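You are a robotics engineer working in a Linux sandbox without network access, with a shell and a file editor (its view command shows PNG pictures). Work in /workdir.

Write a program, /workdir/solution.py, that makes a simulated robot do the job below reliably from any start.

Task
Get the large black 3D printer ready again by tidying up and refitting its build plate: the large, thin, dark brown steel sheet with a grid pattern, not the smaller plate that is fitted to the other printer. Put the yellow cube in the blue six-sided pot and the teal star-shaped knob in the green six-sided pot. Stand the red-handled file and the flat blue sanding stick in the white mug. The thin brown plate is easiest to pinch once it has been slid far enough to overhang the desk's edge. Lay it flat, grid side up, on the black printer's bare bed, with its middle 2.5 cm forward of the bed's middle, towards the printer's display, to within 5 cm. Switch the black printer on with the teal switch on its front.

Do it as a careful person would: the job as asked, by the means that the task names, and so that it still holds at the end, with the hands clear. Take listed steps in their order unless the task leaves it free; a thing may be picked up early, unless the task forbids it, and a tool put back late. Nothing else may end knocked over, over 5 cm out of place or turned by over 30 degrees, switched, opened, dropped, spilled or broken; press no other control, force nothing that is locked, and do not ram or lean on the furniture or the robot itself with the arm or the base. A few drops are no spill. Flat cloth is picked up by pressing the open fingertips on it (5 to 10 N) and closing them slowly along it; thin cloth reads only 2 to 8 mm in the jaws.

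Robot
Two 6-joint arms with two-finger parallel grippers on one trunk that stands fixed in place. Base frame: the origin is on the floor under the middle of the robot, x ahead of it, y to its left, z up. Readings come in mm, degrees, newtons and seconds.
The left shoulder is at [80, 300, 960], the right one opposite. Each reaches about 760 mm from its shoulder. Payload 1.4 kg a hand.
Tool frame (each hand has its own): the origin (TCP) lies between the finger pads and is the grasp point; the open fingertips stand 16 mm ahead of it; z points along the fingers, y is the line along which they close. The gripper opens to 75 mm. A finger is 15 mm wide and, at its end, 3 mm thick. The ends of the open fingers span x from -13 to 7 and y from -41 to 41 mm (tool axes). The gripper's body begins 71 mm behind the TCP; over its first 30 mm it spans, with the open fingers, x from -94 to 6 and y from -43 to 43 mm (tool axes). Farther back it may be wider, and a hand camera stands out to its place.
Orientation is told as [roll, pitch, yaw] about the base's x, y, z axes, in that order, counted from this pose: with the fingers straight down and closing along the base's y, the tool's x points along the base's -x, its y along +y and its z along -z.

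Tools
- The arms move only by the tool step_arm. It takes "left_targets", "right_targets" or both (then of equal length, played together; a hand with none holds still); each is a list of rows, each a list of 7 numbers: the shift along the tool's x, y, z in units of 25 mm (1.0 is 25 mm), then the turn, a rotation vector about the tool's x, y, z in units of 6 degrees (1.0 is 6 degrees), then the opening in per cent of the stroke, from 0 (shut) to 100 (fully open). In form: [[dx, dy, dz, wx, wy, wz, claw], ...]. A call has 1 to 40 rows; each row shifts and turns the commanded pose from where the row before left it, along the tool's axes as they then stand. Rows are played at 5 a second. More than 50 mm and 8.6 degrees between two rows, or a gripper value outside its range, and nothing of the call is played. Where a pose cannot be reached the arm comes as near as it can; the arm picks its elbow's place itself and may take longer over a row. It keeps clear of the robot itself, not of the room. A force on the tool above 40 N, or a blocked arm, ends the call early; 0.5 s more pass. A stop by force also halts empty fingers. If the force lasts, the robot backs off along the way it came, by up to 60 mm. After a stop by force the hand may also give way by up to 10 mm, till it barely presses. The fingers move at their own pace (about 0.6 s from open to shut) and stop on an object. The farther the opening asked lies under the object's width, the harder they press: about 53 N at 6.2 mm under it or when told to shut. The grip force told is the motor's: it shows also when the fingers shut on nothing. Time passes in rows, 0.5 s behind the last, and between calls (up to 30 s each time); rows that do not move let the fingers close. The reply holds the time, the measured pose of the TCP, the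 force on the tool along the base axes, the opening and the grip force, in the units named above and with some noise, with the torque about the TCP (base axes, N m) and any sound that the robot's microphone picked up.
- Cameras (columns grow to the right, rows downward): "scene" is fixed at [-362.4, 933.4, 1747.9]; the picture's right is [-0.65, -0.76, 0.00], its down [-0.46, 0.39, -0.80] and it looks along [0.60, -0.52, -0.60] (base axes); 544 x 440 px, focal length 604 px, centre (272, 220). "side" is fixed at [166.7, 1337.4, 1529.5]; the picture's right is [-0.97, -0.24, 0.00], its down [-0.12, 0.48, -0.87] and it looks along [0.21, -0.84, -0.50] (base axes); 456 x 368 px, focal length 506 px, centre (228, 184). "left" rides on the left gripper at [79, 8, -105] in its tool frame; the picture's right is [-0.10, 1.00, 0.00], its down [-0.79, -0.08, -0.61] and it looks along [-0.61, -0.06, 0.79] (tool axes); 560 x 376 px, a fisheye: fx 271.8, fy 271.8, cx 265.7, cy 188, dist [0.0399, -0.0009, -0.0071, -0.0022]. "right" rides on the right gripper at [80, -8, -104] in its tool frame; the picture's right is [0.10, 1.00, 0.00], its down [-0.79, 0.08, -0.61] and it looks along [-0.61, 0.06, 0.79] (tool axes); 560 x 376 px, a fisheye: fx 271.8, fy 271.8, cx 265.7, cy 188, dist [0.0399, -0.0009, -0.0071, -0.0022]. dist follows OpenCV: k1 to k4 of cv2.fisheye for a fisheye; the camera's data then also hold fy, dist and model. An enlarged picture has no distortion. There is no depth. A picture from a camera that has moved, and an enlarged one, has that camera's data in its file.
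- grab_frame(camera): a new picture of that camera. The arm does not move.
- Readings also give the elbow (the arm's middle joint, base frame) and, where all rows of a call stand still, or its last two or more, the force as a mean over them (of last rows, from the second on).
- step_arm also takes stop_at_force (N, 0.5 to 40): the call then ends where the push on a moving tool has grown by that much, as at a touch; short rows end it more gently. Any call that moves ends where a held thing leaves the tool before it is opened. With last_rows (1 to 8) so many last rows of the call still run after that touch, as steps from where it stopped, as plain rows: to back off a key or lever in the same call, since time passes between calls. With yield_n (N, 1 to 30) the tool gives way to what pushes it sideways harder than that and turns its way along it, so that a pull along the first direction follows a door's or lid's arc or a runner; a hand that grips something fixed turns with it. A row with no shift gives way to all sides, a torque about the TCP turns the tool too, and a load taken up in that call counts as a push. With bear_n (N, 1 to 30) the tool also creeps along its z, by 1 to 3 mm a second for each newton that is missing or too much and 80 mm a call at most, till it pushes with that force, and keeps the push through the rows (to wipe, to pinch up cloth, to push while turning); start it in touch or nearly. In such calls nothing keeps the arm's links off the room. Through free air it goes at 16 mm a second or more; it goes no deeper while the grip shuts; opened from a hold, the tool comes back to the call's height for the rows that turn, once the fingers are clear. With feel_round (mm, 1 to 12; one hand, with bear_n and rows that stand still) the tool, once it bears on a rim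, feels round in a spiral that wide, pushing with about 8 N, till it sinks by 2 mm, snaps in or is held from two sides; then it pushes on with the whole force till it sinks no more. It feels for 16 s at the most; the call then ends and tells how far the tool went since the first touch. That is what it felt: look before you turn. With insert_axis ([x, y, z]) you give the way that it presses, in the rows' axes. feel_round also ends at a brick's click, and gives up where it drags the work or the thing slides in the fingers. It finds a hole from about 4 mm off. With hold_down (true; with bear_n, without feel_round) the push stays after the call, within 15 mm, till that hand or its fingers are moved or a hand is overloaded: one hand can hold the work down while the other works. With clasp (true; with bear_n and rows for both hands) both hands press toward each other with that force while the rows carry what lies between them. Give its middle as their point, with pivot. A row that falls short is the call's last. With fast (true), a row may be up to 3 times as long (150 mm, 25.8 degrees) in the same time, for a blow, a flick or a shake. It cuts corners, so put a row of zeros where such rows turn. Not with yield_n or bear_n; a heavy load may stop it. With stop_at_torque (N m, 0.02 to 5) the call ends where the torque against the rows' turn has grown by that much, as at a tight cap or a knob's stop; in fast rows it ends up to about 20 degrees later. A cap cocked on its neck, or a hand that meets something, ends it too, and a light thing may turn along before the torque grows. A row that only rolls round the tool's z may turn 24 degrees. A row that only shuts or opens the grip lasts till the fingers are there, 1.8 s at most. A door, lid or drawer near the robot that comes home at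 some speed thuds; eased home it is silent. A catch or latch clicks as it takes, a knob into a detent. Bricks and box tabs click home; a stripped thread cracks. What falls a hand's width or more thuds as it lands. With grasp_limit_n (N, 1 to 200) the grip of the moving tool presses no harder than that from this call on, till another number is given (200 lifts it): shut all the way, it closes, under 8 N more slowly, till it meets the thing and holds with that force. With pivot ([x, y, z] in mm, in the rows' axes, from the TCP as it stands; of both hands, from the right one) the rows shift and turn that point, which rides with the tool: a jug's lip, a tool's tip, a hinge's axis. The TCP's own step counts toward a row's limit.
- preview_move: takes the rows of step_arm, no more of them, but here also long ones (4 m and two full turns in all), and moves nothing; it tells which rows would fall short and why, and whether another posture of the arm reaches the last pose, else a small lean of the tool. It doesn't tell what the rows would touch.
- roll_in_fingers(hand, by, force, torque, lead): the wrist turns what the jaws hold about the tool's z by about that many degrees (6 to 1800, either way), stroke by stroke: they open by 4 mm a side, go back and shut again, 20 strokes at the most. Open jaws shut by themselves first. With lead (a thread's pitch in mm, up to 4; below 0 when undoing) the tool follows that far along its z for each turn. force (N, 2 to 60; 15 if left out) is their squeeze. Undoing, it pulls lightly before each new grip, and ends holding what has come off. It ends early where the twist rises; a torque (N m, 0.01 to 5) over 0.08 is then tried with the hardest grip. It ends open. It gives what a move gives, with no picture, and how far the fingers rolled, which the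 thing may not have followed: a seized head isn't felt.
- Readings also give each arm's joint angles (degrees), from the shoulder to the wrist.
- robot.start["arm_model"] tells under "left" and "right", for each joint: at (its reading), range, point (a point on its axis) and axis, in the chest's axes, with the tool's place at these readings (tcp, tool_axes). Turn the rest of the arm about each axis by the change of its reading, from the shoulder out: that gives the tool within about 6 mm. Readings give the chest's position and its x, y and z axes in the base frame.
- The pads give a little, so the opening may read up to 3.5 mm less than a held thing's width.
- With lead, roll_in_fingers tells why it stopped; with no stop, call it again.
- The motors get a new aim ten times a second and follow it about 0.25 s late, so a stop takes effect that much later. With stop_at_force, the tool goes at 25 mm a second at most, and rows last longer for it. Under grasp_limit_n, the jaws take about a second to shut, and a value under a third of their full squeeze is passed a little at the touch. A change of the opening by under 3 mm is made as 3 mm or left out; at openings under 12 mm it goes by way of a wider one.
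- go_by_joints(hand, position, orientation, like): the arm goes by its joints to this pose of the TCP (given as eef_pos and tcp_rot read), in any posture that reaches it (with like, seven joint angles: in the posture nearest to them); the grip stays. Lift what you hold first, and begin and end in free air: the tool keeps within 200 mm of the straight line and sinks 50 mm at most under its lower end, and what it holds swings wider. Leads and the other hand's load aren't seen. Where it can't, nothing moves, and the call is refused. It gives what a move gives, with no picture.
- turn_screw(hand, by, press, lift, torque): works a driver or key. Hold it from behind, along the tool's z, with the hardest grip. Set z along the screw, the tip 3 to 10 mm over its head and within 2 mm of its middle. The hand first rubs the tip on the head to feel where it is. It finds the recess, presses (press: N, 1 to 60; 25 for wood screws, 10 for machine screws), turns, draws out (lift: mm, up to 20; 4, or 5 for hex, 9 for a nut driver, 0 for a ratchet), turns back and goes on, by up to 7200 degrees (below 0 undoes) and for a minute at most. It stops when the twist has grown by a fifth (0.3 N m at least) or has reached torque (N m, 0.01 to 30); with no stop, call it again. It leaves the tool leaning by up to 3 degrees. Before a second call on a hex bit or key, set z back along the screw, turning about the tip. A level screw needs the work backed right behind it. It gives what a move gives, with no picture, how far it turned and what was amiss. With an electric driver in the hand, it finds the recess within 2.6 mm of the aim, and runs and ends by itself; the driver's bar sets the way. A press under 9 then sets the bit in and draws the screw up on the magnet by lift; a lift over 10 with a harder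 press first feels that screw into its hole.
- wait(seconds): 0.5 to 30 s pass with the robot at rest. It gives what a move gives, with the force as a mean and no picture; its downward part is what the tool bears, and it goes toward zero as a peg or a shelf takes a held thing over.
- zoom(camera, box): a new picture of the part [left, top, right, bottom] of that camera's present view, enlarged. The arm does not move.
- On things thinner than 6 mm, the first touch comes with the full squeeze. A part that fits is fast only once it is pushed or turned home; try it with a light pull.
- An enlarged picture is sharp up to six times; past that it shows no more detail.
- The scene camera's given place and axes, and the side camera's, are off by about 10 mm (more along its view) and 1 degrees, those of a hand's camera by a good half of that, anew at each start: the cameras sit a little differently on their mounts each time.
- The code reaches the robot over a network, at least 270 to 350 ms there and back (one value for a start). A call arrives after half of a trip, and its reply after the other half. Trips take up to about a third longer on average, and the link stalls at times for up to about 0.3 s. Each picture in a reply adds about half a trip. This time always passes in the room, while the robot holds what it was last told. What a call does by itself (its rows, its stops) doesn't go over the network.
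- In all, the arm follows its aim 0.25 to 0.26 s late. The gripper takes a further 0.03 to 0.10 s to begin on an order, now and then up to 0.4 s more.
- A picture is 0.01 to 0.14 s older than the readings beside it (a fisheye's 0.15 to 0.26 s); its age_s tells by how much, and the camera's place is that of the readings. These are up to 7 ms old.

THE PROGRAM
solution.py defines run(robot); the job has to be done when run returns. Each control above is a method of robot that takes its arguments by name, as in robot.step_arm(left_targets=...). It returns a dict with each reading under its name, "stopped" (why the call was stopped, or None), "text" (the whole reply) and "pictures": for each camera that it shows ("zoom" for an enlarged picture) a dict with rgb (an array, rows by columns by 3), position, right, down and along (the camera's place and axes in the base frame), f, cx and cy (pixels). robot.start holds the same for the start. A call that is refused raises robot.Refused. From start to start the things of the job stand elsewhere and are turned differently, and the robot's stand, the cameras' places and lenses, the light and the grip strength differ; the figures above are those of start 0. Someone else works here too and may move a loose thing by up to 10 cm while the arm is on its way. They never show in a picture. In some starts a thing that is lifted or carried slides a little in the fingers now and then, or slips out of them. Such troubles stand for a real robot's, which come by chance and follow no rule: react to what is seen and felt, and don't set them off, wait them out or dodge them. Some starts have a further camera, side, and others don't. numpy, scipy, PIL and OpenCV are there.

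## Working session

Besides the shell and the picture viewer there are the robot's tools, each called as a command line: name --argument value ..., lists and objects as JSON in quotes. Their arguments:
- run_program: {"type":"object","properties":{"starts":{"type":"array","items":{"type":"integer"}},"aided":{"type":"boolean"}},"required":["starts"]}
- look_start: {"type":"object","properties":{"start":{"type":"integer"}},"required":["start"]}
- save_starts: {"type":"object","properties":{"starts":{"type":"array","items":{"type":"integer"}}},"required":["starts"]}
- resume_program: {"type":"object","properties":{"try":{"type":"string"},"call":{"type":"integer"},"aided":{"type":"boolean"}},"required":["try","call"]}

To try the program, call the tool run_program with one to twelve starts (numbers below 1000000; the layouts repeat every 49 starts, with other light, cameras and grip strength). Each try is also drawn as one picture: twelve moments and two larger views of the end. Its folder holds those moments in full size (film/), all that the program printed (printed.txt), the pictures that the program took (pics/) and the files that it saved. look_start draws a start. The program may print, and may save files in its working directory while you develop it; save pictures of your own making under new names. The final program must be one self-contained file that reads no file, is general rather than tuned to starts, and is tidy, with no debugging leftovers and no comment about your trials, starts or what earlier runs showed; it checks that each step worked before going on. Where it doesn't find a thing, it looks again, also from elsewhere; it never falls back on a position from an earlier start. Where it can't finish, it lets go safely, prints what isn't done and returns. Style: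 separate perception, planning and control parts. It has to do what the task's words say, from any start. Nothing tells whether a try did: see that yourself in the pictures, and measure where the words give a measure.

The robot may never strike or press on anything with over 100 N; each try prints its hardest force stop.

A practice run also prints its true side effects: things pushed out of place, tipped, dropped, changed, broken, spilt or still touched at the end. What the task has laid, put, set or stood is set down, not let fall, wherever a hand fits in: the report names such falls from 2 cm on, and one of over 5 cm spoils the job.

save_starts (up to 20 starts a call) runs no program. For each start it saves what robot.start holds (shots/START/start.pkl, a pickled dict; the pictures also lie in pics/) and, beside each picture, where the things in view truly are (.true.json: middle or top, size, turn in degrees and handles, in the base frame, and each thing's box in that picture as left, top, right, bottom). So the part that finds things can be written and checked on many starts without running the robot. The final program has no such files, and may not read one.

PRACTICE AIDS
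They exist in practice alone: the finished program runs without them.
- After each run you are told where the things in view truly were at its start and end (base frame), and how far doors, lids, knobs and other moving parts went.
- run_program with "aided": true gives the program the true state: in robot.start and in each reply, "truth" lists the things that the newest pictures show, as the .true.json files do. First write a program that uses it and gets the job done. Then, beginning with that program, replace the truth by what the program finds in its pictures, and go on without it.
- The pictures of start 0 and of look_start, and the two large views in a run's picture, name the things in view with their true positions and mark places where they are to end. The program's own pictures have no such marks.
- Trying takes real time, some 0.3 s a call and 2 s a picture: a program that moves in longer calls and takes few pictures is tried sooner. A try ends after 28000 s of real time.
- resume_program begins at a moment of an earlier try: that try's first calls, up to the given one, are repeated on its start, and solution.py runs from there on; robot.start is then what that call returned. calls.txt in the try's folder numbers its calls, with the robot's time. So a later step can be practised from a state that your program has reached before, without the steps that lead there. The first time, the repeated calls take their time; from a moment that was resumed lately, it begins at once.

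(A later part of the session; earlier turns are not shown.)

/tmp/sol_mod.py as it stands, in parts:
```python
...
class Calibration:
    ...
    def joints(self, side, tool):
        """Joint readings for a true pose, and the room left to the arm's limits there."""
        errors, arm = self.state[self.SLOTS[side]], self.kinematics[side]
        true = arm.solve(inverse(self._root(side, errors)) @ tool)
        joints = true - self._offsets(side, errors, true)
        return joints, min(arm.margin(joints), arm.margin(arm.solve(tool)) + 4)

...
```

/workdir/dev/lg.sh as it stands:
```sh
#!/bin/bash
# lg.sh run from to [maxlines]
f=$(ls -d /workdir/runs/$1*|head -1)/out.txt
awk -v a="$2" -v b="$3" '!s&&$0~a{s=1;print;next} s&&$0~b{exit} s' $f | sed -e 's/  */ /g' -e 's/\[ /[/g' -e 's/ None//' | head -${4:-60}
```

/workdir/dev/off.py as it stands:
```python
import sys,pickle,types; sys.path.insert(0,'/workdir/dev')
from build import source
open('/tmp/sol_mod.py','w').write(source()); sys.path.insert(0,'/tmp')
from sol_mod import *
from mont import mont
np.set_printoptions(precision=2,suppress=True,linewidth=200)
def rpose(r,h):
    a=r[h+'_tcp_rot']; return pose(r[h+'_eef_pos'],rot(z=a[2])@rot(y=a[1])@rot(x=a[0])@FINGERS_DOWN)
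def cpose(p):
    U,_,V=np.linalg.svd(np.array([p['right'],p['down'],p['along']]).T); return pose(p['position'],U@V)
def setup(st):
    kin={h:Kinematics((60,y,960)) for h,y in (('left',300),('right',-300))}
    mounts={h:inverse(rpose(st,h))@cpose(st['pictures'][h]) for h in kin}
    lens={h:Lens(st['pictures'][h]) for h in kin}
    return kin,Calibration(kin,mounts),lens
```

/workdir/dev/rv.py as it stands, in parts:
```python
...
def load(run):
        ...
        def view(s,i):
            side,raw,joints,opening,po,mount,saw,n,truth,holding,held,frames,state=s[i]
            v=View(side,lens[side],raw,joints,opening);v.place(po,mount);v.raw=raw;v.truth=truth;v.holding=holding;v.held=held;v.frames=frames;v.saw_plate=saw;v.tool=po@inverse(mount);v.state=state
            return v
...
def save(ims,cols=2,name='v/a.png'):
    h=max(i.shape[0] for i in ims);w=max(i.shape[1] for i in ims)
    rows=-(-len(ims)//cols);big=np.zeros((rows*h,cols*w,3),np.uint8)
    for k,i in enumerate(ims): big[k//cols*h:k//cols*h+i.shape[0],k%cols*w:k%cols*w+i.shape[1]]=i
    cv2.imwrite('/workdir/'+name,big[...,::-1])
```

```bash
cd /workdir && dev/lg.sh 017_start129 "find_printer" "survey" 20; echo ....; dev/lg.sh 017_start129 "hand_over" "zzz" 90
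```

```text
 3.8 #2 find_printer
 5.7 #3 tr r [376 -316 1049] F [5 1 2] w 0.0 q [-3 10 77 80 0 1]
 5.7 #4 look 0 plate False [0. 0. 0.]
 5.7 #4 find black printer 0.98 [547.5 -169.1 753.7] -4
 9.1 #5 tr r [252 -539 999] F [3 -2 2] w 0.0 q [-51 9 90 71 0 -2]
....
 232.5 #133 hand_over
 234.5 #134 tr r [249 -541 998] F [-3 2 -2] w 0.0 q [-51 9 90 72 0 -1]
 234.5 #134 find_plate left
 237.1 #135 tr l [483 169 975] F [-2 1 -3] w 0.0 q [-17 46 40 85 0 -1]
 237.1 #136 look 43 plate True [549.2 162.4 -0.2]
 237.1 #136 pinch_tab left 
 237.1 #136 ! the left hand cannot get at the plate
 237.1 #136 ! the left hand cannot get at the plate
 237.1 #136 let_go left
 237.1 #136 hand_over
 240.3 #137 tr r [250 -539 1002] F [0 -1 -1] w 0.0 q [-51 9 89 72 0 -1]
 240.3 #137 find_plate left
 241.8 #138 tr l [485 170 977] F [5 -2 3] w 49.7 q [-17 46 40 85 1 0]
 241.8 #139 look 44 plate True [549.2 162.4 -0.2]
 241.8 #139 pinch_tab left 
 241.8 #139 ! the left hand cannot get at the plate
 241.8 #139 ! the left hand cannot get at the plate
 241.8 #139 let_go left
 241.8 #139 hand_over
 245.1 #140 tr r [250 -539 1000] F [3 -5 3] w 0.0 q [-51 8 90 72 0 -1]
 245.1 #140 find_plate left
 246.5 #141 tr l [484 170 975] F [5 -2 2] w 49.7 q [-17 46 41 84 1 0]
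 246.5 #142 look 45 plate True [549.2 162.4 -0.2]
 246.5 #142 pinch_tab left 
 246.5 #142 ! the left hand cannot get at the plate
 246.5 #142 ! the left hand cannot get at the plate
 246.5 #142 let_go left
 246.5 #142 carry_plate
 246.5 #142 find_plate right
 253.5 #143 tr r [423 51 923] F [-2 -2 1] w 0.0 q [44 31 82 31 -1 1]
 253.5 #144 look 46 plate True [547.3 163. -0.4]
 253.5 #144 calibrate right
 255.9 #145 tr r [445 102 894] F [-8 -12 -2] w 74.5 q [48 41 69 30 -2 5]
 255.9 #146 look 47 plate True [547.7 163.4 -0.3]
 257.9 #147 tr r [461 113 880] F [-9 -10 -1] w 74.8 q [47 49 58 35 3 -2]
 257.9 #148 look 48 plate True [547.3 163.9 -0.4]
 257.9 #148 fingers True [-3.7 -1. 5. -0.1 0.8 0.2]
 260.4 #149 tr r [430 108 886] F [2 3 1] w 74.8 q [52 49 56 44 -13 26]
 260.4 #150 look 49 plate True [550. 165.7 -0.1]
 264.2 #151 tr r [449 -232 940] F [3 1 0] w 0.0 q [11 10 103 37 -3 8]
 264.2 #152 look 50 plate True [549.8 163. -0.3]
 264.2 #152 find black printer 1.00 [502.6 -159. 740.6] -0
 264.2 #152 pinch_tab right 
 267.9 #153 ! the right arm was stopped:
 267.9 #153 ! the right arm was stopped:
 267.9 #153 let_go right
 267.9 #153 carry_plate
 267.9 #153 find_plate right
 270.2 #154 tr r [432 68 931] F [-3 -5 -2] w 50.2 q [46 44 53 53 1 3]
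 270.2 #155 look 51 plate True [549.8 163.2 -0.2]
 273.8 #156 tr r [450 -216 907] F [4 1 1] w 0.0 q [12 11 108 29 2 3]
 273.8 #157 look 52 plate True [549.8 162.2 -0.3]
 273.8 #157 find black printer 1.00 [502.8 -159. 738.9] -0
 273.8 #157 pinch_tab right 
 277.4 #158 ! the right arm was stopped:
 277.4 #158 ! the right arm was stopped:
 277.4 #158 let_go right
 277.4 #158 carry_plate
 277.4 #158 find_plate right
 278.5 #159 ! the right arm was stopped:
 278.5 #159 ! the right arm was stopped:
 278.5 #159 let_go right
 278.5 #159 carry_plate
 278.5 #159 find_plate right
 279.6 #160 ! the right arm was stopped:
 279.6 #160 ! the right arm was stopped:
 279.6 #160 let_go right
 279.6 #160 switch_on
 282.8 #161 tr r [443 -216 912] F [8 4 1] w 0.0 q [13 11 107 32 0 4]
 282.8 #162 look 53 plate True [549.8 161.7 -0.3]
 282.8 #162 find black printer 1.00 [502.6 -159.3 738.9] -0
 282.8 #162 travel -0.8689369355805523
 285.6 #163 tr r [468 -145 816] F [-2 -1 1] w 0.0 q [27 21 125 -10 -17 24]
 285.6 #164 look 54 plate True [549.5 161.9 -0.3]
 285.6 #164 find black printer 1.00 [505.7 -158.1 737.5] -1
 291.7 #168 settle 3 [-2.1 -0.6 -6. ] [0.6 -0.3 1.7]
 291.7 #168 st r [493 -143 800] F [3 1 -4] w 0.0 err [0.3 -0.4 1.5] 0.1
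 294.4 #169 TRUTH portal printer power switch [505.0, -171.0, 794.0] None None 12.9
 294.4 #169 st r [493 -167 799] F [4 3 -1] w 0.0 err [0.3 5.1 0.1] 1.1
 296.6 #170 TRUTH portal printer power switch [505.0, -171.0, 794.0] None None 13.0
 296.6 #170 st r [476 -160 820] F [4 0 -1] w 0.0 err [1.6 0.9 -1. ] 0.3
 298.9 #171 tr r [447 -215 910] F [0 1 -1] w 0.0 q [13 12 107 31 0 4]
 298.9 #172 look 55 plate True [549.5 161.6 -0.3]
 298.9 #172 find black printer 1.00 [502.2 -159.6 739.2] -0
 298.9 #172 travel 12.36445394103413
 303.5 #173 tr l [249 542 1002] F [3 2 1] w 49.7 q [52 7 91 71 1 4]
 307.1 #174 tr r [253 -539 999] F [1 0 -2] w 0.0 q [-55 8 90 67 1 -3]
 307.1 #175 [('portal printer power switch', 13.0), ('portal printer print button', -0.0), ('portal printer level button', -0.0), ('middle desk unit top drawer', 0.0), ('portal printer bed', -70.0), ('spool stand front roller', 0.4), ('portal printer gantry', 250.0), ('portal printer print head', 130.0), ('middle desk unit fourth drawer', 0.0), ('portal printer heat button', -0.0), ('left desk unit top drawer', 0.0), ('left desk unit fourth drawer', 0.0), ('orange organiser second row left drawer', 0.0), ('orange organiser top row left drawer', 0.0), ('orange organiser third row left drawer', 0.0)]
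 307.1 #175 end
```

```bash
cd /workdir && ls runs/017_start129 && sed -n '150,162p' runs/017_start129/calls.txt | cut -c1-400; dev/lg.sh 017_start109 "carry_plate" "switch_on" 60
```

```text
calls.txt
film
film.png
joints.pkl
out.txt
pics
printed.txt
solution.py
views.pkl
150 260.8 s grab_frame
151 264.2 s step_arm
152 264.6 s grab_frame
153 267.9 s step_arm
154 270.2 s step_arm
155 270.5 s grab_frame
156 273.8 s step_arm
157 274.1 s grab_frame
158 277.4 s step_arm
159 278.5 s step_arm
160 279.6 s step_arm
161 282.8 s step_arm
162 283.1 s grab_frame
 195.7 #104 carry_plate
 195.7 #104 find_plate right
 200.6 #105 tr r [351 22 981] F [-2 -2 0] w 0.0 q [47 43 44 84 1 1]
 200.6 #106 look 23 plate True [408.1 64.2 1.4]
 200.6 #106 calibrate right
 203.1 #107 tr r [353 50 930] F [2 2 3] w 75.0 q [48 46 53 72 0 -2]
 203.1 #108 look 24 plate True [408.1 65.4 1.7]
 206.5 #109 tr r [412 38 897] F [-6 -4 -1] w 75.0 q [39 50 52 69 20 -54]
 206.5 #110 look 25 plate True [406.1 65.9 1.7]
 206.5 #110 fingers True [0.3 -2.7 -4.4 0.3 0.5 -0.2]
 210.6 #111 tr r [352 53 907] F [-1 -4 -2] w 75.0 q [48 48 53 73 -8 30]
 210.6 #112 look 26 plate True [406.5 65.4 1.8]
 214.1 #113 tr r [332 -223 915] F [3 2 1] w 0.0 q [15 -2 123 41 -1 0]
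 214.1 #114 look 27 plate True [406. 64.7 2. ]
 214.1 #114 find black printer 1.00 [401.7 -158.1 741.4] 1
 214.1 #114 pinch_tab right 
 218.2 #115 tr r [266 61 808] F [-4 -6 -1] w 49.8 q [58 43 85 49 7 -34]
 218.2 #116 look 28 plate True [406.1 64. 1.8]
 221.3 #117 st r [267 62 759] F [0 0 4] w 49.7 err [-1.1 -1. 3.7] 0.3
 223.2 #118 grip (0,) r [270 62 759] F [0 -1 4] w 24.6
 225.3 #119 TRUTH build plate [389.0, 59.0, 754.0] -88.0 2 [740.0, 767.0]
 225.3 #119 st r [264 58 772] F [-1 -1 -5] w 24.6 err [-4.5 -4.7 -8. ] 1.7
 227.4 #120 TRUTH build plate [386.0, 55.0, 760.0] -88.0 4 [741.0, 779.0]
 229.6 #122 TRUTH build plate [393.0, 67.0, 776.0] -88.0 2 [765.0, 787.0]
 230.7 #123 TRUTH build plate [394.0, 65.0, 779.0] -88.0 1 [771.0, 786.0]
 230.7 #123 settle 3 [-8.6 -8.6 -10.8] [-0.9 1.4 1. ]
 230.7 #123 st r [268 64 793] F [-3 -4 -4] w 24.6 err [-0.9 1.7 1.2] 0.4
 234.9 #124 TRUTH build plate [463.0, -117.0, 913.0] -90.0 2 [901.0, 924.0]
 234.9 #124 st r [335 -117 922] F [2 3 -3] w 24.6 err [-3.8 -5.3 -0.5] 1.4
 237.8 #125 TRUTH build plate [459.0, -294.0, 913.0] -90.0 2 [901.0, 924.0]
 237.8 #125 st r [331 -293 923] F [5 2 -2] w 24.6 err [-9.2 -5.6 0. ] 1.8
 241.3 #126 TRUTH build plate [647.0, -294.0, 915.0] -90.0 3 [899.0, 930.0]
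 241.3 #126 st r [519 -292 924] F [-3 0 -1] w 24.6 err [-3.4 -6.5 5.3] 1.5
 242.4 #127 TRUTH build plate [643.0, -294.0, 907.0] -90.0 2 [894.0, 920.0]
 243.6 #128 TRUTH build plate [646.0, -288.0, 902.0] -90.0 3 [887.0, 916.0]
 243.6 #128 settle 2 [-3.5 -6.4 5.5] [-2.5 0. -4.7]
 245.7 #129 TRUTH build plate [649.0, -289.0, 897.0] -90.0 4 [881.0, 912.0]
 245.7 #129 st r [523 -286 907] F [6 0 2] w 24.6 err [-0.5 0. 10.5] 0.4
 247.8 #130 TRUTH build plate [649.0, -289.0, 891.0] -90.0 0 [885.0, 897.0]
 247.8 #130 grip (60.0,) r [522 -287 907] F [0 0 0] w 59.6
 249.4 #131 st r [505 -285 919] F [0 -1 -2] w 59.6 err [6.7 1.1 -25.5] 4.2
 249.4 #131 seat_plate
 251.3 #132 ! the right arm was stopped:
 251.3 #132 let_go right
 252.6 #133 grip (15.0,) r [509 -283 920] F [0 -1 1] w 15.0
 252.6 #133 seat_plate
 258.0 #134 tr r [496 -280 1045] F [1 0 2] w 0.0 q [3 37 42 82 -1 0]
 258.0 #135 look 29 plate False [406.1 64. 1.8]
 258.0 #135 on bed [660.1 -287.2 888.4] (array([659.1, -288.9, 889.3]), 0.06719165884911849)
```

```bash
cd /workdir && dev/lg.sh 017_start20 "carry_plate" "switch_on" 70; echo; dev/lg.sh 017_start146 "carry_plate" "switch_on" 70 | tail -32
```

```text
 259.9 #142 carry_plate
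 259.9 #142 find_plate right
 264.9 #143 tr r [410 19 946] F [-3 -3 -1] w 0.0 q [42 32 72 51 0 1]
 264.9 #144 look 43 plate True [521.8 102.7 2.5]
 264.9 #144 calibrate right
 267.9 #145 tr r [439 74 917] F [-5 -6 -3] w 75.0 q [45 52 44 59 -1 0]
 267.9 #146 look 44 plate True [521.2 103.3 3. ]
 270.8 #147 tr r [486 57 881] F [-4 -2 -2] w 75.0 q [36 51 56 43 20 -34]
 270.8 #148 look 45 plate True [520.6 104.3 3. ]
 270.8 #148 fingers True [1.6 -3.1 0.2 0.6 0.6 -0. ]
 274.7 #149 tr r [418 88 886] F [3 2 0] w 75.0 q [51 48 59 48 -20 34]
 274.7 #150 look 46 plate True [519.6 105.3 3.3]
 278.2 #151 tr r [453 -187 920] F [4 2 1] w 0.0 q [17 20 96 39 -2 1]
 278.2 #152 look 47 plate True [519.8 103.6 3.4]
 278.2 #152 find black printer 1.00 [502.5 -110.4 740.4] 0
 278.2 #152 pinch_tab right 
 282.5 #153 tr r [382 94 809] F [-7 -9 1] w 49.6 q [49 53 66 44 16 -42]
 282.5 #154 look 48 plate True [519.3 103.1 3.4]
 285.6 #155 st r [382 96 759] F [-3 -2 5] w 49.6 err [-0. 1.3 3.7] 0.2
 287.5 #156 grip (0,) r [382 97 759] F [0 -2 4] w 24.6
 289.7 #157 TRUTH build plate [506.0, 100.0, 751.0] -87.0 2 [740.0, 763.0]
 289.7 #157 st r [381 91 768] F [0 1 -5] w 24.6 err [-1.8 -3.9 -11.7] 1.0
 291.8 #158 TRUTH build plate [503.0, 96.0, 757.0] -87.0 3 [740.0, 774.0]
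 294.2 #160 TRUTH build plate [506.0, 101.0, 774.0] -87.0 1 [763.0, 785.0]
 295.3 #161 settle 3 [-7.1 -6.3 -15.1] [-3.9 -0.9 -0.5]
 295.3 #161 st r [379 94 792] F [-5 -7 -4] w 24.6 err [-3.8 -0.9 -0.5] 0.7
 297.5 #162 TRUTH build plate [498.0, 100.0, 746.0] -88.0 0 [740.0, 752.0]
 297.5 #162 STOP stopped in row 7 (right hand): the held thing left the tool; the commanded pose is now the measured one
 297.5 #162 ! the right arm was stopped: stopped in row 7 (right hand): the held thing left the tool; the commanded pose is now the measured one
 297.5 #162 let_go right
 298.9 #163 grip (15.0,) r [392 101 916] F [-1 -1 0] w 14.9
 298.9 #163 carry_plate
 298.9 #163 find_plate right
 301.8 #164 tr r [376 -68 1000] F [5 6 2] w 14.9 q [37 26 68 72 -1 0]
 301.8 #165 look 49 plate False [519.3 103.1 3.4]
 304.9 #166 tr r [451 -175 917] F [9 3 1] w 0.0 q [19 20 96 39 -2 1]
 304.9 #167 look 50 plate True [508.8 96.9 1.8]
 304.9 #167 find black printer 1.00 [502.6 -112.7 740.4] 0
 304.9 #167 pinch_tab right 
 308.9 #168 tr r [371 92 809] F [-2 -3 0] w 49.8 q [50 51 71 40 15 -40]
 308.9 #169 look 51 plate True [507.4 97.6 2. ]
 312.0 #170 st r [369 92 759] F [-1 -1 4] w 49.8 err [-0.8 0. 4.1] 0.2
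 313.5 #171 grip (0,) r [371 94 759] F [2 1 4] w 24.6
 315.7 #172 TRUTH build plate [494.0, 97.0, 752.0] -88.0 2 [740.0, 765.0]
 315.7 #172 st r [368 90 771] F [6 6 -6] w 24.6 err [-3. -2. -9.4] 1.1
 317.8 #173 TRUTH build plate [491.0, 95.0, 757.0] -88.0 3 [740.0, 773.0]
 320.1 #175 TRUTH build plate [494.0, 95.0, 773.0] -89.0 2 [760.0, 786.0]
 321.2 #176 settle 3 [-5.8 -4.9 -14.3] [-1.5 -3.6 -0.4]
 321.2 #176 st r [370 88 792] F [6 8 -6] w 24.6 err [-1.5 -3.5 -0.4] 1.0
 325.6 #177 TRUTH build plate [562.0, -74.0, 907.0] -90.0 2 [895.0, 920.0]
 325.6 #177 st r [433 -78 918] F [0 1 -5] w 24.6 err [-6.4 -1.5 -3.7] 1.1
 328.7 #178 TRUTH build plate [562.0, -246.0, 901.0] -90.0 1 [892.0, 909.0]
 328.7 #178 st r [434 -248 920] F [2 2 -2] w 24.6 err [-6.4 -2.3 -1.7] 1.1
 331.6 #179 TRUTH build plate [697.0, -244.0, 894.0] -90.0 3 [879.0, 908.0]
 331.6 #179 st r [568 -246 910] F [-9 1 -5] w 24.4 err [-3.9 -0.8 1.3] 1.1
 333.9 #181 TRUTH build plate [703.0, -244.0, 896.0] -90.0 4 [879.0, 912.0]
 333.9 #181 settle 2 [-3.8 -0.8 1.5] [1.8 -1.6 0.4]
 336.0 #182 TRUTH build plate [705.0, -244.0, 896.0] -90.0 7 [874.0, 919.0]
 336.0 #182 st r [575 -244 904] F [6 0 3] w 24.4 err [3.4 1.4 18.2] 2.1
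 337.2 #183 TRUTH build plate [706.0, -244.0, 893.0] -90.0 1 [885.0, 900.0]
 337.2 #183 grip (60.0,) r [584 -242 904] F [5 0 1] w 60.5
 339.3 #184 st r [546 -246 942] F [8 0 1] w 60.5 err [-1.1 -1.3 -1.3] 0.5
 339.3 #184 seat_plate
 343.1 #185 tr r [521 -249 1031] F [5 1 2] w 0.0 q [7 26 65 57 -3 1]
 343.1 #186 look 52 plate False [507.4 97.6 2. ]
 343.1 #186 on bed [712.9 -244.6 887.4] (array([714.3, -242.4, 889.4]), 0.6364890807981807)
 345.9 #187 tr r [525 -243 930] F [4 0 1] w 50.4 q [9 22 96 25 -7 6]
 348.0 #188 st r [525 -244 883] F [1 1 2] w 50.4 err [-0.3 0.3 -1.8] 0.2
 351.4 #189 TRUTH build plate [746.0, -243.0, 893.0] -90.0 1 [885.0, 900.0]
 351.4 #189 st r [590 -243 883] F [-3 0 2] w 50.4 err [-4.8 0.8 -0.4] 1.0

 199.1 #101 look 27 plate True [481.3 20. 0.7]
 199.1 #101 find black printer 1.00 [452.7 -208.7 740.3] -0
 199.1 #101 pinch_tab right 
 203.5 #102 tr r [343 19 808] F [-3 -4 1] w 49.7 q [52 49 74 56 4 -40]
 203.5 #103 look 28 plate True [479.7 19.6 0.9]
 206.5 #104 st r [342 18 757] F [3 4 2] w 49.7 err [-0.3 0.2 2.6] 0.3
 207.8 #105 TRUTH build plate [466.0, 20.0, 746.0] -89.0 0 [740.0, 752.0]
 207.8 #105 grip (0,) r [344 18 756] F [1 0 2] w 24.6
 209.8 #106 TRUTH build plate [458.0, 21.0, 752.0] -90.0 3 [740.0, 765.0]
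 209.8 #106 st r [339 16 771] F [0 0 -5] w 24.6 err [-4.9 -2.1 -8.3] 1.7
 212.0 #107 TRUTH build plate [456.0, 18.0, 762.0] -89.0 4 [745.0, 778.0]
 214.2 #109 TRUTH build plate [462.0, 24.0, 774.0] -89.0 2 [762.0, 786.0]
 215.2 #110 TRUTH build plate [464.0, 23.0, 776.0] -90.0 1 [766.0, 787.0]
 215.2 #110 settle 3 [-8.9 -3.3 -9.1] [-0.9 1.5 0.5]
 215.2 #110 st r [343 20 791] F [0 0 -4] w 24.6 err [-1. 1.4 0.4] 0.5
 219.5 #111 TRUTH build plate [512.0, -158.0, 910.0] -90.0 1 [900.0, 921.0]
 219.5 #111 st r [386 -165 920] F [4 3 -3] w 24.6 err [-4.5 -4. -0.6] 1.5
 222.7 #112 TRUTH build plate [508.0, -340.0, 910.0] -90.0 1 [901.0, 919.0]
 222.7 #112 st r [380 -345 920] F [-2 2 -5] w 24.6 err [-9.2 -5.1 -0.5] 2.2
 226.2 #113 TRUTH build plate [681.0, -341.0, 902.0] -91.0 2 [890.0, 915.0]
 226.2 #113 st r [551 -344 913] F [-9 0 -5] w 24.6 err [-9.1 -3.6 -2.7] 2.8
 228.4 #115 TRUTH build plate [692.0, -337.0, 908.0] -91.0 4 [891.0, 924.0]
 228.4 #115 settle 2 [-9.3 -3.6 -3.1] [1.3 -0.2 -2.3]
 230.5 #116 TRUTH build plate [688.0, -337.0, 898.0] -91.0 5 [880.0, 916.0]
 230.5 #116 st r [559 -341 902] F [7 -1 2] w 24.6 err [-1.6 -0.2 9.3] 0.5
 231.7 #117 TRUTH build plate [694.0, -337.0, 893.0] -90.0 1 [885.0, 900.0]
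 231.7 #117 grip (60.0,) r [568 -343 908] F [-7 0 -4] w 59.6
 233.8 #118 st r [532 -339 939] F [2 -2 -1] w 59.6 err [-3.2 1.6 -3.4] 0.9
 233.8 #118 seat_plate
 237.7 #119 tr r [499 -329 1036] F [6 -1 3] w 0.0 q [-4 20 72 55 2 -1]
 237.7 #120 look 29 plate False [479.7 19.6 0.9]
 237.7 #120 on bed [695.4 -342.4 887.7] (array([697.5, -337.9, 888.3]), 0.27038388036855326)
```

```bash
cd /workdir && python3 - <<'E'
import pickle,numpy as np
np.set_printoptions(precision=1,suppress=True,linewidth=200)
J=pickle.load(open('runs/017_start109/joints.pkl','rb'))
for j in J:
    if 125<=j['n']<=136:
        print(j['n'],j['side'],'q0',j['q0'],'a0',j['a0'],'\n   end',j['path'][-1],'aim',j['aim'],'q',j['q'],'off',j['offset'])
        if j['n']==131: print(j['path'])
E
cat runs/017_start109/printed.txt; sed -n '128,134p' runs/017_start109/calls.txt
```

```text
125 right q0 [ 33.5  17.9  96.6  64.    7.8 -57.1] a0 [ 33.3  16.2  96.   62.8   6.8 -57.9] 
   end [  4.6   7.3 109.6  66.   11.2 -86.9] aim [  4.1   5.3 109.4  65.9  10.  -87.5] q [  4.3   6.5 110.5  67.3  10.2 -86.6] off [-0.3 -1.1 -0.7 -0.5 -1.6 -0.2]
126 right q0 [  4.3   6.5 110.5  67.3  10.2 -86.6] a0 [  4.1   5.3 109.4  65.9  10.  -87.5] 
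   end [  3.1  49.7  47.9  83.2  11.2 -88.5] aim [  2.6  49.4  46.7  83.1  10.  -89. ] q [  2.8  49.9  46.4  85.3  10.  -88.5] off [-0.3 -1.1 -0.7 -0.5 -1.6 -0.2]
129 right q0 [  3.1  49.4  49.5  82.4  11.2 -88.6] a0 [  3.3  47.9  48.5  80.3  11.2 -89. ] 
   end [  3.1  49.   54.3  77.4  11.2 -88.5] aim [  3.3  47.6  53.3  75.3  11.2 -88.3] q [  3.1  48.6  52.8  79.1  11.2 -88.2] off [-0.  -0.7 -1.4 -1.7 -0.4 -0.1]
131 right q0 [  3.   48.8  52.3  79.6  11.2 -88.2] a0 [  3.3  47.6  53.3  75.3  11.2 -88.3] 
   end [  3.2  42.4  54.9  83.5  11.2 -88.4] aim [  3.4  41.6  55.4  83.8  11.6 -88.7] q [  3.2  50.   47.3  87.8  11.4 -88.2] off 0.0
[[  3.1  46.4  53.9  80.5  11.2 -88.5]
 [  3.2  45.   54.3  81.4  11.2 -88.4]
 [  3.2  43.7  54.7  82.4  11.2 -88.4]
 [  3.2  42.4  54.9  83.5  11.2 -88.4]]
134 right q0 [  3.4  50.1  46.8  87.3  11.5 -88. ] a0 [  3.3  50.2  46.3  87.8  11.5 -88.1] 
   end [ 2.6 37.3 41.9 82.6 -1.   0.1] aim [ 2.3 38.1 41.4 82.2 -1.3  0.4] q [ 2.8 37.  42.2 81.8 -1.   0.1] off 0.0
136 right q0 [ 2.8 37.  42.2 81.8 -1.   0.1] a0 [ 2.3 38.1 41.4 82.2 -1.3  0.4] 
   end [ 14.9   3.1 117.8  41.   -0.6  -0.4] aim [ 15.1   2.3 118.3  40.6  -0.2  -0.7] q [ 15.1   3.  118.1  40.1  -0.3  -0.7] off 0.0
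Trouble: the right arm was stopped: None.
All done.
time 283.5
128 243.6 s step_arm
129 245.7 s step_arm
130 247.8 s step_arm
131 249.4 s step_arm
132 251.3 s step_arm
133 252.6 s step_arm
134 258.0 s step_arm
```

View /workdir/runs/017_start146/film.png

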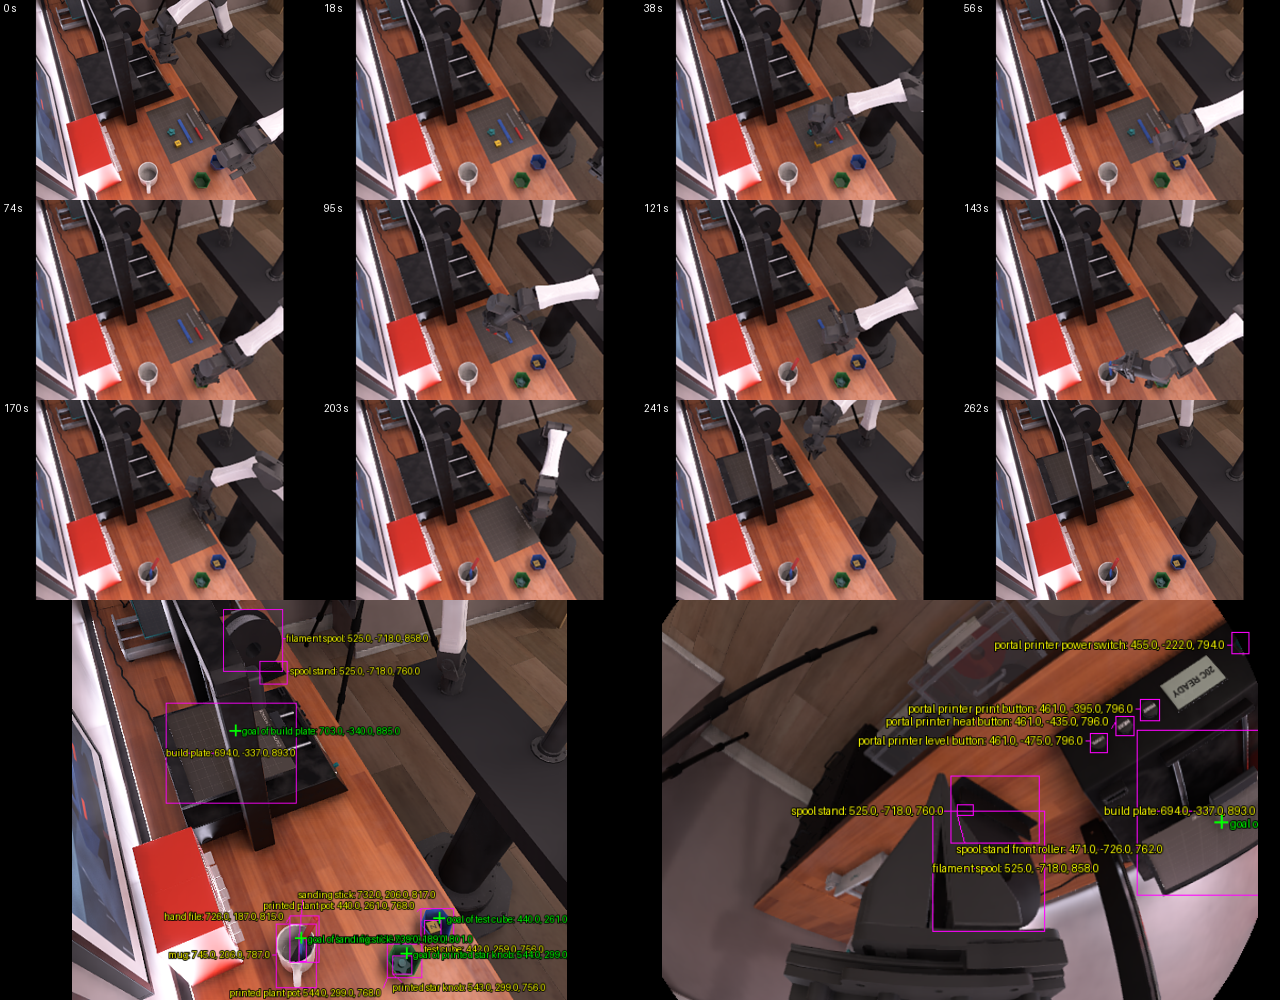

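```bash
cd /workdir/dev && python3 - <<'E'
from rv import *
ims=[]
for run,i in (('017_start146',29),('017_start20',52),('017_start109',29),('017_start20',53)):
    v=load(run).view(i)
    im=(255*(v.raw/255.)**0.6).astype(np.uint8)
    ims.append(cv2.resize(im[0:300,100:460],None,fx=2,fy=2,interpolation=cv2.INTER_CUBIC))
save(ims)
E
grep -h "build plate" /workdir/runs/01[1-7]*/out.txt | awk '{print}' | grep -E " 89[0-9]\.0\] -?[0-9.]+ [01] \[885" | sed 's/  */ /g' | cut -d' ' -f5- | sort | uniq -c | sort -k5 | awk '{print $NF}' | sort | uniq -c
```

```text
     30 None
```

View /workdir/v/a.png

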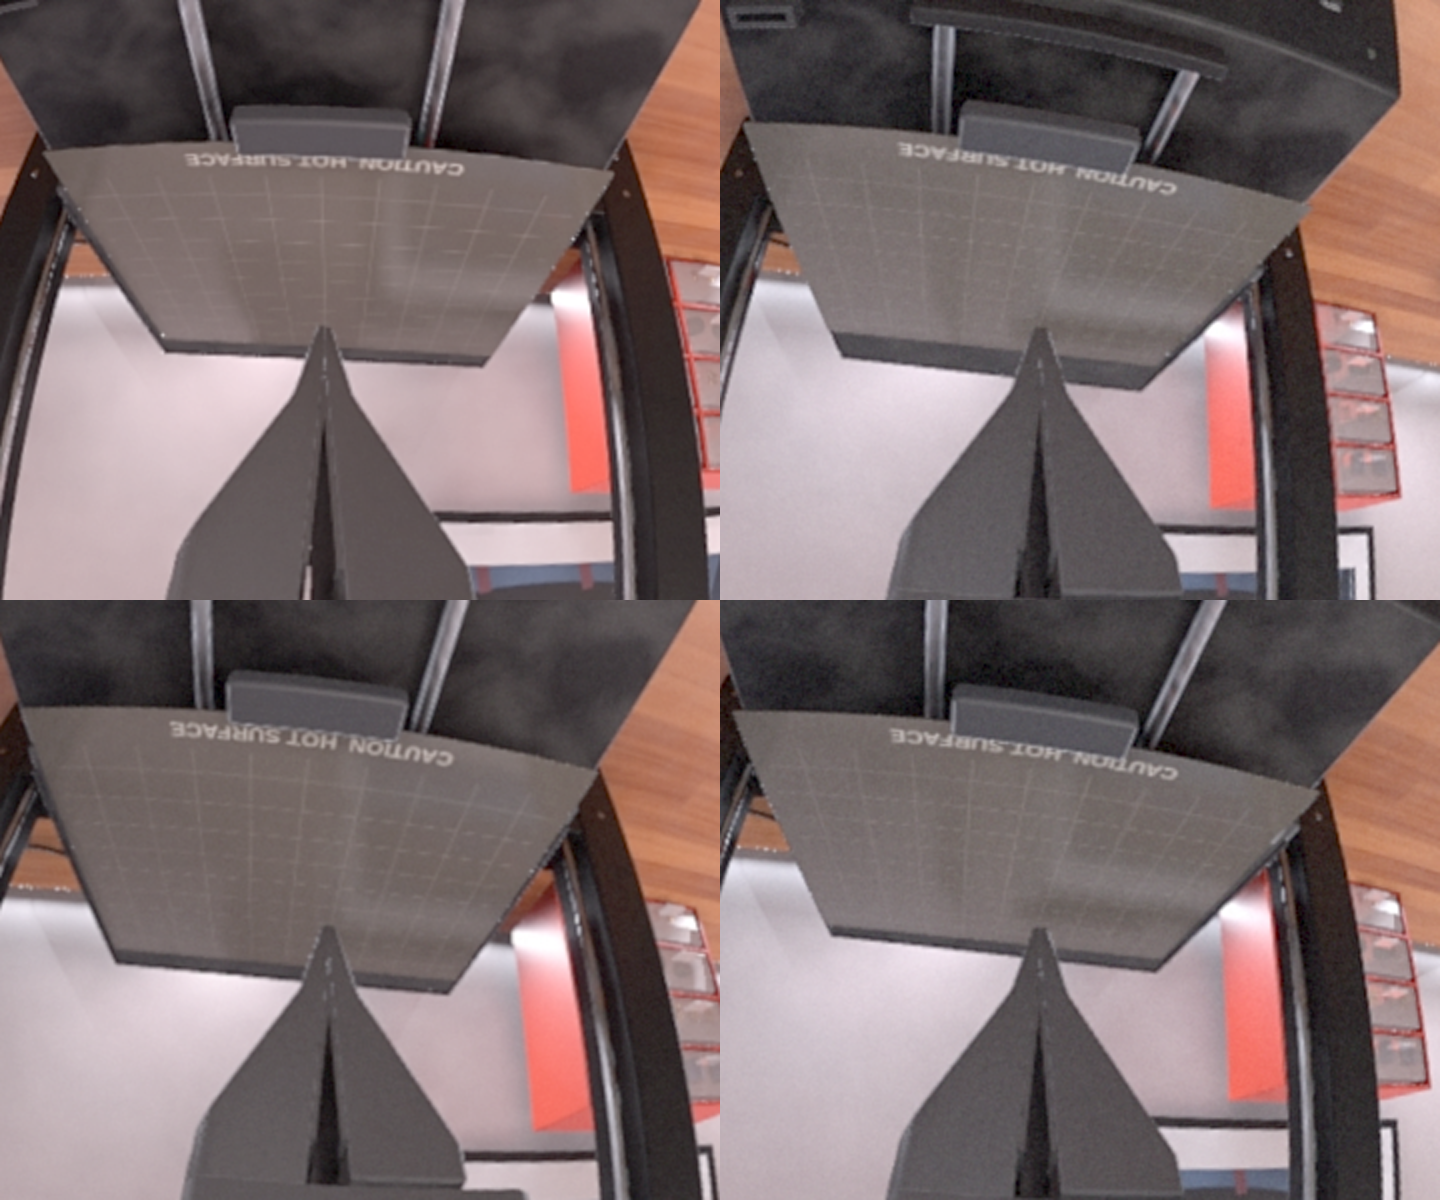

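```bash
cd /workdir && for d in runs/01[1-7]*; do p=$(grep "TRUTH build plate" $d/out.txt | tail -1 | sed 's/.*build plate//'); s=$(grep "TRUTH portal printer power" $d/out.txt | tail -1 | sed 's/.*switch//'); echo "$d $p $s"; done | python3 -c "
import sys,re
for l in sys.stdin:
    n=re.findall(r'-?\d+\.?\d*',l.split(' ',1)[1])
    if len(n)>9:
        n=list(map(float,n)); print(l.split()[0][5:],'dx',n[0]-n[7],'dy',n[1]-(n[8]+n[-1]),'z',n[2],'yaw',n[3],n[4:7],n[-1])
"
```

```text
012_start1 dx 248.0 dy -128.0 z 893.0 yaw -89.0 [1.0, 885.0, 900.0] 14.0
012_start2 dx 245.0 dy -132.0 z 891.0 yaw -90.0 [0.0, 885.0, 897.0] 14.0
012_start3 dx -12.0 dy 227.0 z 746.0 yaw -91.0 [0.0, 740.0, 752.0] 14.0
012_start4 dx 242.0 dy -131.9 z 891.0 yaw -89.0 [0.0, 885.0, 897.0] 13.9
013_start10 dx 240.0 dy -127.0 z 893.0 yaw -89.0 [1.0, 885.0, 900.0] 14.0
013_start12 dx 247.0 dy -131.60000000000002 z 891.0 yaw -91.0 [0.0, 885.0, 897.0] 13.6
013_start5 dx 249.0 dy -131.0 z 891.0 yaw -90.0 [0.0, 885.0, 897.0] 14.0
013_start7 dx 251.0 dy -132.0 z 891.0 yaw -90.0 [0.0, 885.0, 897.0] 14.0
014_start19 dx 246.0 dy -130.0 z 891.0 yaw -90.0 [0.0, 885.0, 897.0] 14.0
014_start20 dx 243.0 dy -112.0 z 893.0 yaw -92.0 [1.0, 885.0, 900.0] 14.0
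014_start30 dx 247.0 dy -132.0 z 891.0 yaw -90.0 [0.0, 885.0, 897.0] 14.0
014_start34 dx 241.0 dy -133.0 z 891.0 yaw -90.0 [0.0, 885.0, 897.0] 14.0
014_start6 dx 246.0 dy -127.0 z 893.0 yaw -90.0 [1.0, 885.0, 900.0] 14.0
017_start106 dx 247.0 dy -133.0 z 891.0 yaw -90.0 [0.0, 885.0, 897.0] 14.0
017_start109 dx 244.0 dy -131.0 z 891.0 yaw -90.0 [0.0, 885.0, 897.0] 14.0
017_start113 dx 252.0 dy -130.0 z 892.0 yaw -90.0 [1.0, 885.0, 900.0] 14.0
017_start124 dx 235.0 dy -132.0 z 891.0 yaw -90.0 [0.0, 885.0, 897.0] 14.0
017_start146 dx 239.0 dy -129.0 z 893.0 yaw -90.0 [1.0, 885.0, 900.0] 14.0
017_start20 dx 241.0 dy -135.0 z 893.0 yaw -90.0 [1.0, 885.0, 900.0] 14.0
017_start44 dx 242.0 dy -132.0 z 891.0 yaw -90.0 [0.0, 885.0, 897.0] 14.0grep: runs/015_start44/out.txt: No such file or directory
grep: runs/015_start44/out.txt: No such file or directory
grep: runs/016_start44/out.txt: No such file or directory
grep: runs/016_start44/out.txt: No such file or directory
```

```bash
cd /workdir && cat > solution.py <<'E'
def run(robot):
    print(robot.start["text"][:1500])
    print([k for k in robot.start])
    r = robot.step_arm(right_targets=[[0,0,0,0,0,0,80]]*2)
    print(r["text"][:1500])
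E
```

```text
(no output)
```

resume_program --try "017_start109" --call 129

```text
start 109: the program ran to its end; ended at 248 s after 1 calls; force stops 0; side effects: none; picture: runs/018_start109/film.png
truly, at the start (base frame, mm): test cube middle [505.0, 283.0, 754.0], turned -90.0 degrees; printed plant pot middle [345.0, 474.0, 768.0], turned 0.0 degrees; printed star knob middle [505.0, 213.0, 753.0], turned -90.0 degrees; printed plant pot middle [436.0, 453.0, 768.0], turned 7.0 degrees; hand file middle [385.0, 228.0, 747.0], turned -90.0 degrees; mug middle [671.0, 507.0, 787.0], turned 4.0 degrees; sanding stick middle [440.0, 233.0, 745.0], turned -90.0 degrees; build plate middle [438.0, 203.0, 746.0], turned -90.0 degrees; portal printer bed compartment top [678.0, -290.0, 885.0], turned -90.0 degrees; portal printer power switch middle [405.0, -158.0, 794.0], slid to 0.0 (shut 0.0, open 14.0); portal printer print button middle [411.0, -345.0, 796.0], slid to -0.0 (shut 0.0, open 3.0); portal printer heat button middle [411.0, -385.0, 796.0], slid to -0.0 (shut 0.0, open 3.0); portal printer level button middle [411.0, -425.0, 796.0], slid to -0.0 (shut 0.0, open 3.0); portal printer bed middle [690.0, -290.0, 875.0], slid to -70.0 (shut -70.0, open 90.0); middle desk unit top drawer middle [528.0, 232.0, 627.0], slid to 0.0 (shut 0.0, open 400.0); filament spool middle [475.0, -668.0, 858.0], turned -172.0 degrees
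truly, at the end (base frame, mm): test cube middle [343.0, 473.0, 756.0], turned -57.0 degrees; printed plant pot middle [345.0, 474.0, 768.0], turned 0.0 degrees; printed star knob middle [436.0, 452.0, 756.0], turned -58.0 degrees; printed plant pot middle [436.0, 453.0, 768.0], turned 7.0 degrees; hand file middle [646.0, 495.0, 814.0], turned 57.0 degrees; mug middle [671.0, 507.0, 787.0], turned 5.0 degrees; sanding stick middle [628.0, 508.0, 817.0], turned -162.0 degrees; build plate middle [649.0, -289.0, 891.0], turned -90.0 degrees; portal printer bed compartment top [678.0, -290.0, 885.0], turned -90.0 degrees; portal printer power switch middle [405.0, -158.0, 794.0], slid to 0.0 (shut 0.0, open 14.0); portal printer print button middle [411.0, -345.0, 796.0], slid to -0.0 (shut 0.0, open 3.0); portal printer bed middle [690.0, -290.0, 875.0], slid to -70.0 (shut -70.0, open 90.0); portal printer heat button middle [411.0, -385.0, 796.0], slid to -0.0 (shut 0.0, open 3.0); portal printer level button middle [411.0, -425.0, 796.0], slid to -0.0 (shut 0.0, open 3.0); portal printer gantry middle [618.0, -307.0, 1195.0], slid to 250.0 (shut 0.0, open 250.0); portal printer print head middle [599.0, -420.0, 1198.0], slid to 130.0 (shut -135.0, open 135.0)
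truly, parts that move: portal printer power switch slides from 0 (shut) to 14 (open) mm: 0 at the start, 0 to 0 on the way, 0 at the end; portal printer print button slides from 0 (shut) to 3 (open) mm: -0 at the start, -0 to -0 on the way, -0 at the end; portal printer heat button slides from 0 (shut) to 3 (open) mm: -0 at the start, -0 to -0 on the way, -0 at the end; portal printer level button slides from 0 (shut) to 3 (open) mm: -0 at the start, -0 to -0 on the way, -0 at the end; portal printer bed slides from -70 (shut) to 90 (open) mm: -70 at the start, -70 to -70 on the way, -70 at the end; middle desk unit top drawer slides from 0 (shut) to 400 (open) mm: 0 at the start, 0 to 0 on the way, 0 at the end; portal printer gantry slides from 0 (shut) to 250 (open) mm: 250 at the start, 250 to 250 on the way, 250 at the end; portal printer print head slides from -135 (shut) to 135 (open) mm: 130 at the start, 130 to 130 on the way, 130 at the end
time: 245.7
left_eef_pos: [244.7, 544.8, 1004.6]
left_tcp_rot: [2.2, -11.1, 49.8]
left_force: [1.0, 1.2, -0.6]
left_moment: [-0.01, 0.0, -0.05]
left_grip_width: 49.6
left_grasp_force: 0.1
left_joint angles: [-51.7, 7.1, 0.0, 90.6, 71.2, 91.8, -1.8]
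left_elbow: [92.9, 341.1, 1222.0]
right_eef_pos: [526.8, -286.0, 899.5]
right_tcp_rot: [0.8, -11.2, 91.2]
right_force: [5.8, -0.4, 2.0]
right_moment: [0.01, 0.17, 0.03]
right_grip_width: 24.6
right_grasp_force: 59.1
right_joint angles: [3.1, 48.6, 0.0, 52.7, 79.1, 78.8, -88.2]
right_elbow: [278.0, -287.9, 1133.9]
right joints allow a turn about the tool's z of: [40.0, -20.0]
chest position: [-0.1, 0.1, 960.1]
chest axes: [[1.0, 0.0, 0.0001], [0.0, 1.0, 0.0], [-0.0001, 0.0, 1.0]]
['stopped', 'text', 'time', 'left_eef_pos', 'left_tcp_rot', 'left_force', 'left_moment', 'left_grip_width', 'left_grasp_force', 'left_joint angles', 'left_elbow', 'right_eef_pos', 'right_tcp_rot', 'right_force', 'right_moment', 'right_grip_width', 'right_grasp_force', 'right_joint angles', 'right_elbow', "right joints allow a turn about the tool's z of", 'chest position', 'chest axes', 'pictures', 'arm_model']
time: 247.8
left_eef_pos: [244.7, 544.8, 1004.7]
left_tcp_rot: [2.2, -11.1, 49.8]
left_force: [1.4, 1.3, -0.1]
left_mean force: [1.16, 0.88, -0.32]
left_moment: [0.01, -0.03, -0.04]
left_grip_width: 49.6
left_grasp_force: 0.0
left_joint angles: [-51.7, 7.1, 0.0, 90.6, 71.2, 91.8, -1.8]
left_elbow: [92.9, 341.1, 1222.0]
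right_eef_pos: [526.2, -286.9, 899.6]
right_tcp_rot: [1.1, -11.2, 91.0]
right_force: [0.5, 0.2, 0.3]
right_mean force: [-0.48, -0.06, -0.18]
right_moment: [0.0, 0.05, 0.0]
right_grip_width: 59.6
right_grasp_force: 0.0
right_joint angles: [3.0, 48.8, 0.0, 52.4, 79.5, 78.8, -88.2]
right_elbow: [278.0, -289.0, 1134.1]
right hand out of reach, approached as far as the arm can: row 1 (row 1: the arm can't take that pose from this posture; short by 0.0 mm and 5.0 degrees)
right joints allow a turn about the tool's z of: [30.0, -20.0]
chest position: [-0.0, 0.1, 960.1]
chest axes: [[1.0, 0.0, 0.0], [0.0, 1.0, 0.0], [0.0, 0.0, 1.0]]
```

```bash
cd /workdir && cat > solution.py <<'E'
def run(robot):
    def show(r):
        print([l for l in r["text"].splitlines() if not l.startswith(("left","chest","right_e","right_m","right_g","right_f"))])
    for row in ([0,0,0,0,0,0,0],[0,0,0,1,0,0,0],[0,0,0,-1,0,0,0],[0,0,0,0,1,0,0],[0,0,0,0,-1,0,0],[0,0,-1,0,0,0,0],[0,0,1,0,0,0,0],[0,1,0,0,0,0,0],[0,-1,0,0,0,0,0]):
        print(row); show(robot.preview_move(right_targets=[row]))
    for j in robot.start["arm_model"]["right"]["joints"] if "joints" in robot.start["arm_model"]["right"] else []: print(j["at"],j["range"])
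    show(robot.step_arm(right_targets=[[0,0,0,0,0,0,0]]))
    show(robot.step_arm(right_targets=[[0,0,0,0,0,0,80]]))
    show(robot.step_arm(right_targets=[[0,0,0,0,0,0,80]]))
E
```

```text
(no output)
```

resume_program --try "017_start109" --call 129

```text
start 109: the program ran to its end; ended at 253 s after 12 calls; force stops 0; side effects: none; picture: runs/019_start109/film.png
truly, at the start (base frame, mm): test cube middle [505.0, 283.0, 754.0], turned -90.0 degrees; printed plant pot middle [345.0, 474.0, 768.0], turned 0.0 degrees; printed star knob middle [505.0, 213.0, 753.0], turned -90.0 degrees; printed plant pot middle [436.0, 453.0, 768.0], turned 7.0 degrees; hand file middle [385.0, 228.0, 747.0], turned -90.0 degrees; mug middle [671.0, 507.0, 787.0], turned 4.0 degrees; sanding stick middle [440.0, 233.0, 745.0], turned -90.0 degrees; build plate middle [438.0, 203.0, 746.0], turned -90.0 degrees; portal printer bed compartment top [678.0, -290.0, 885.0], turned -90.0 degrees; portal printer power switch middle [405.0, -158.0, 794.0], slid to 0.0 (shut 0.0, open 14.0); portal printer print button middle [411.0, -345.0, 796.0], slid to -0.0 (shut 0.0, open 3.0); portal printer heat button middle [411.0, -385.0, 796.0], slid to -0.0 (shut 0.0, open 3.0); portal printer level button middle [411.0, -425.0, 796.0], slid to -0.0 (shut 0.0, open 3.0); portal printer bed middle [690.0, -290.0, 875.0], slid to -70.0 (shut -70.0, open 90.0); middle desk unit top drawer middle [528.0, 232.0, 627.0], slid to 0.0 (shut 0.0, open 400.0); filament spool middle [475.0, -668.0, 858.0], turned -172.0 degrees
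truly, at the end (base frame, mm): test cube middle [343.0, 473.0, 756.0], turned -57.0 degrees; printed plant pot middle [345.0, 474.0, 768.0], turned 0.0 degrees; printed star knob middle [436.0, 452.0, 756.0], turned -58.0 degrees; printed plant pot middle [436.0, 453.0, 768.0], turned 7.0 degrees; hand file middle [646.0, 495.0, 814.0], turned 57.0 degrees; mug middle [671.0, 507.0, 787.0], turned 5.0 degrees; sanding stick middle [628.0, 508.0, 817.0], turned -162.0 degrees; build plate middle [649.0, -289.0, 891.0], turned -90.0 degrees; portal printer bed compartment top [678.0, -290.0, 885.0], turned -90.0 degrees; portal printer power switch middle [405.0, -158.0, 794.0], slid to 0.0 (shut 0.0, open 14.0); portal printer print button middle [411.0, -345.0, 796.0], slid to -0.0 (shut 0.0, open 3.0); portal printer bed middle [690.0, -290.0, 875.0], slid to -70.0 (shut -70.0, open 90.0); portal printer heat button middle [411.0, -385.0, 796.0], slid to -0.0 (shut 0.0, open 3.0); portal printer level button middle [411.0, -425.0, 796.0], slid to -0.0 (shut 0.0, open 3.0); portal printer gantry middle [618.0, -307.0, 1195.0], slid to 250.0 (shut 0.0, open 250.0); portal printer print head middle [599.0, -420.0, 1198.0], slid to 130.0 (shut -135.0, open 135.0)
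truly, parts that move: portal printer power switch slides from 0 (shut) to 14 (open) mm: 0 at the start, 0 to 0 on the way, 0 at the end; portal printer print button slides from 0 (shut) to 3 (open) mm: -0 at the start, -0 to -0 on the way, -0 at the end; portal printer heat button slides from 0 (shut) to 3 (open) mm: -0 at the start, -0 to -0 on the way, -0 at the end; portal printer level button slides from 0 (shut) to 3 (open) mm: -0 at the start, -0 to -0 on the way, -0 at the end; portal printer bed slides from -70 (shut) to 90 (open) mm: -70 at the start, -70 to -70 on the way, -70 at the end; middle desk unit top drawer slides from 0 (shut) to 400 (open) mm: 0 at the start, 0 to 0 on the way, 0 at the end; portal printer gantry slides from 0 (shut) to 250 (open) mm: 250 at the start, 250 to 250 on the way, 250 at the end; portal printer print head slides from -135 (shut) to 135 (open) mm: 130 at the start, 130 to 130 on the way, 130 at the end
[0, 0, 0, 0, 0, 0, 0]
['every row is in reach']
[0, 0, 0, 1, 0, 0, 0]
['every row is in reach']
[0, 0, 0, -1, 0, 0, 0]
['every row is in reach']
[0, 0, 0, 0, 1, 0, 0]
['every row is in reach']
[0, 0, 0, 0, -1, 0, 0]
['every row is in reach']
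[0, 0, -1, 0, 0, 0, 0]
['every row is in reach']
[0, 0, 1, 0, 0, 0, 0]
['every row is in reach']
[0, 1, 0, 0, 0, 0, 0]
['every row is in reach']
[0, -1, 0, 0, 0, 0, 0]
['every row is in reach']
['time: 250.0', 'right_tcp_rot: [0.8, -11.2, 91.2]', 'right_joint angles: [3.1, 48.6, 0.0, 52.8, 79.0, 78.8, -88.2]', "right joints allow a turn about the tool's z of: [40.0, -20.0]"]
['time: 252.1', 'right_tcp_rot: [1.0, -11.2, 91.0]', 'right_joint angles: [3.0, 48.7, 0.0, 52.5, 79.4, 78.8, -88.2]', "right hand out of reach, approached as far as the arm can: row 1 (row 1: the arm can't take that pose from this posture; short by 0.0 mm and 5.0 degrees)", "right joints allow a turn about the tool's z of: [30.0, -20.0]"]
['time: 253.2', 'right_tcp_rot: [1.0, -11.2, 91.0]', 'right_joint angles: [3.0, 48.7, 0.0, 52.5, 79.4, 78.8, -88.2]', "right joints allow a turn about the tool's z of: [30.0, -20.0]"]
```

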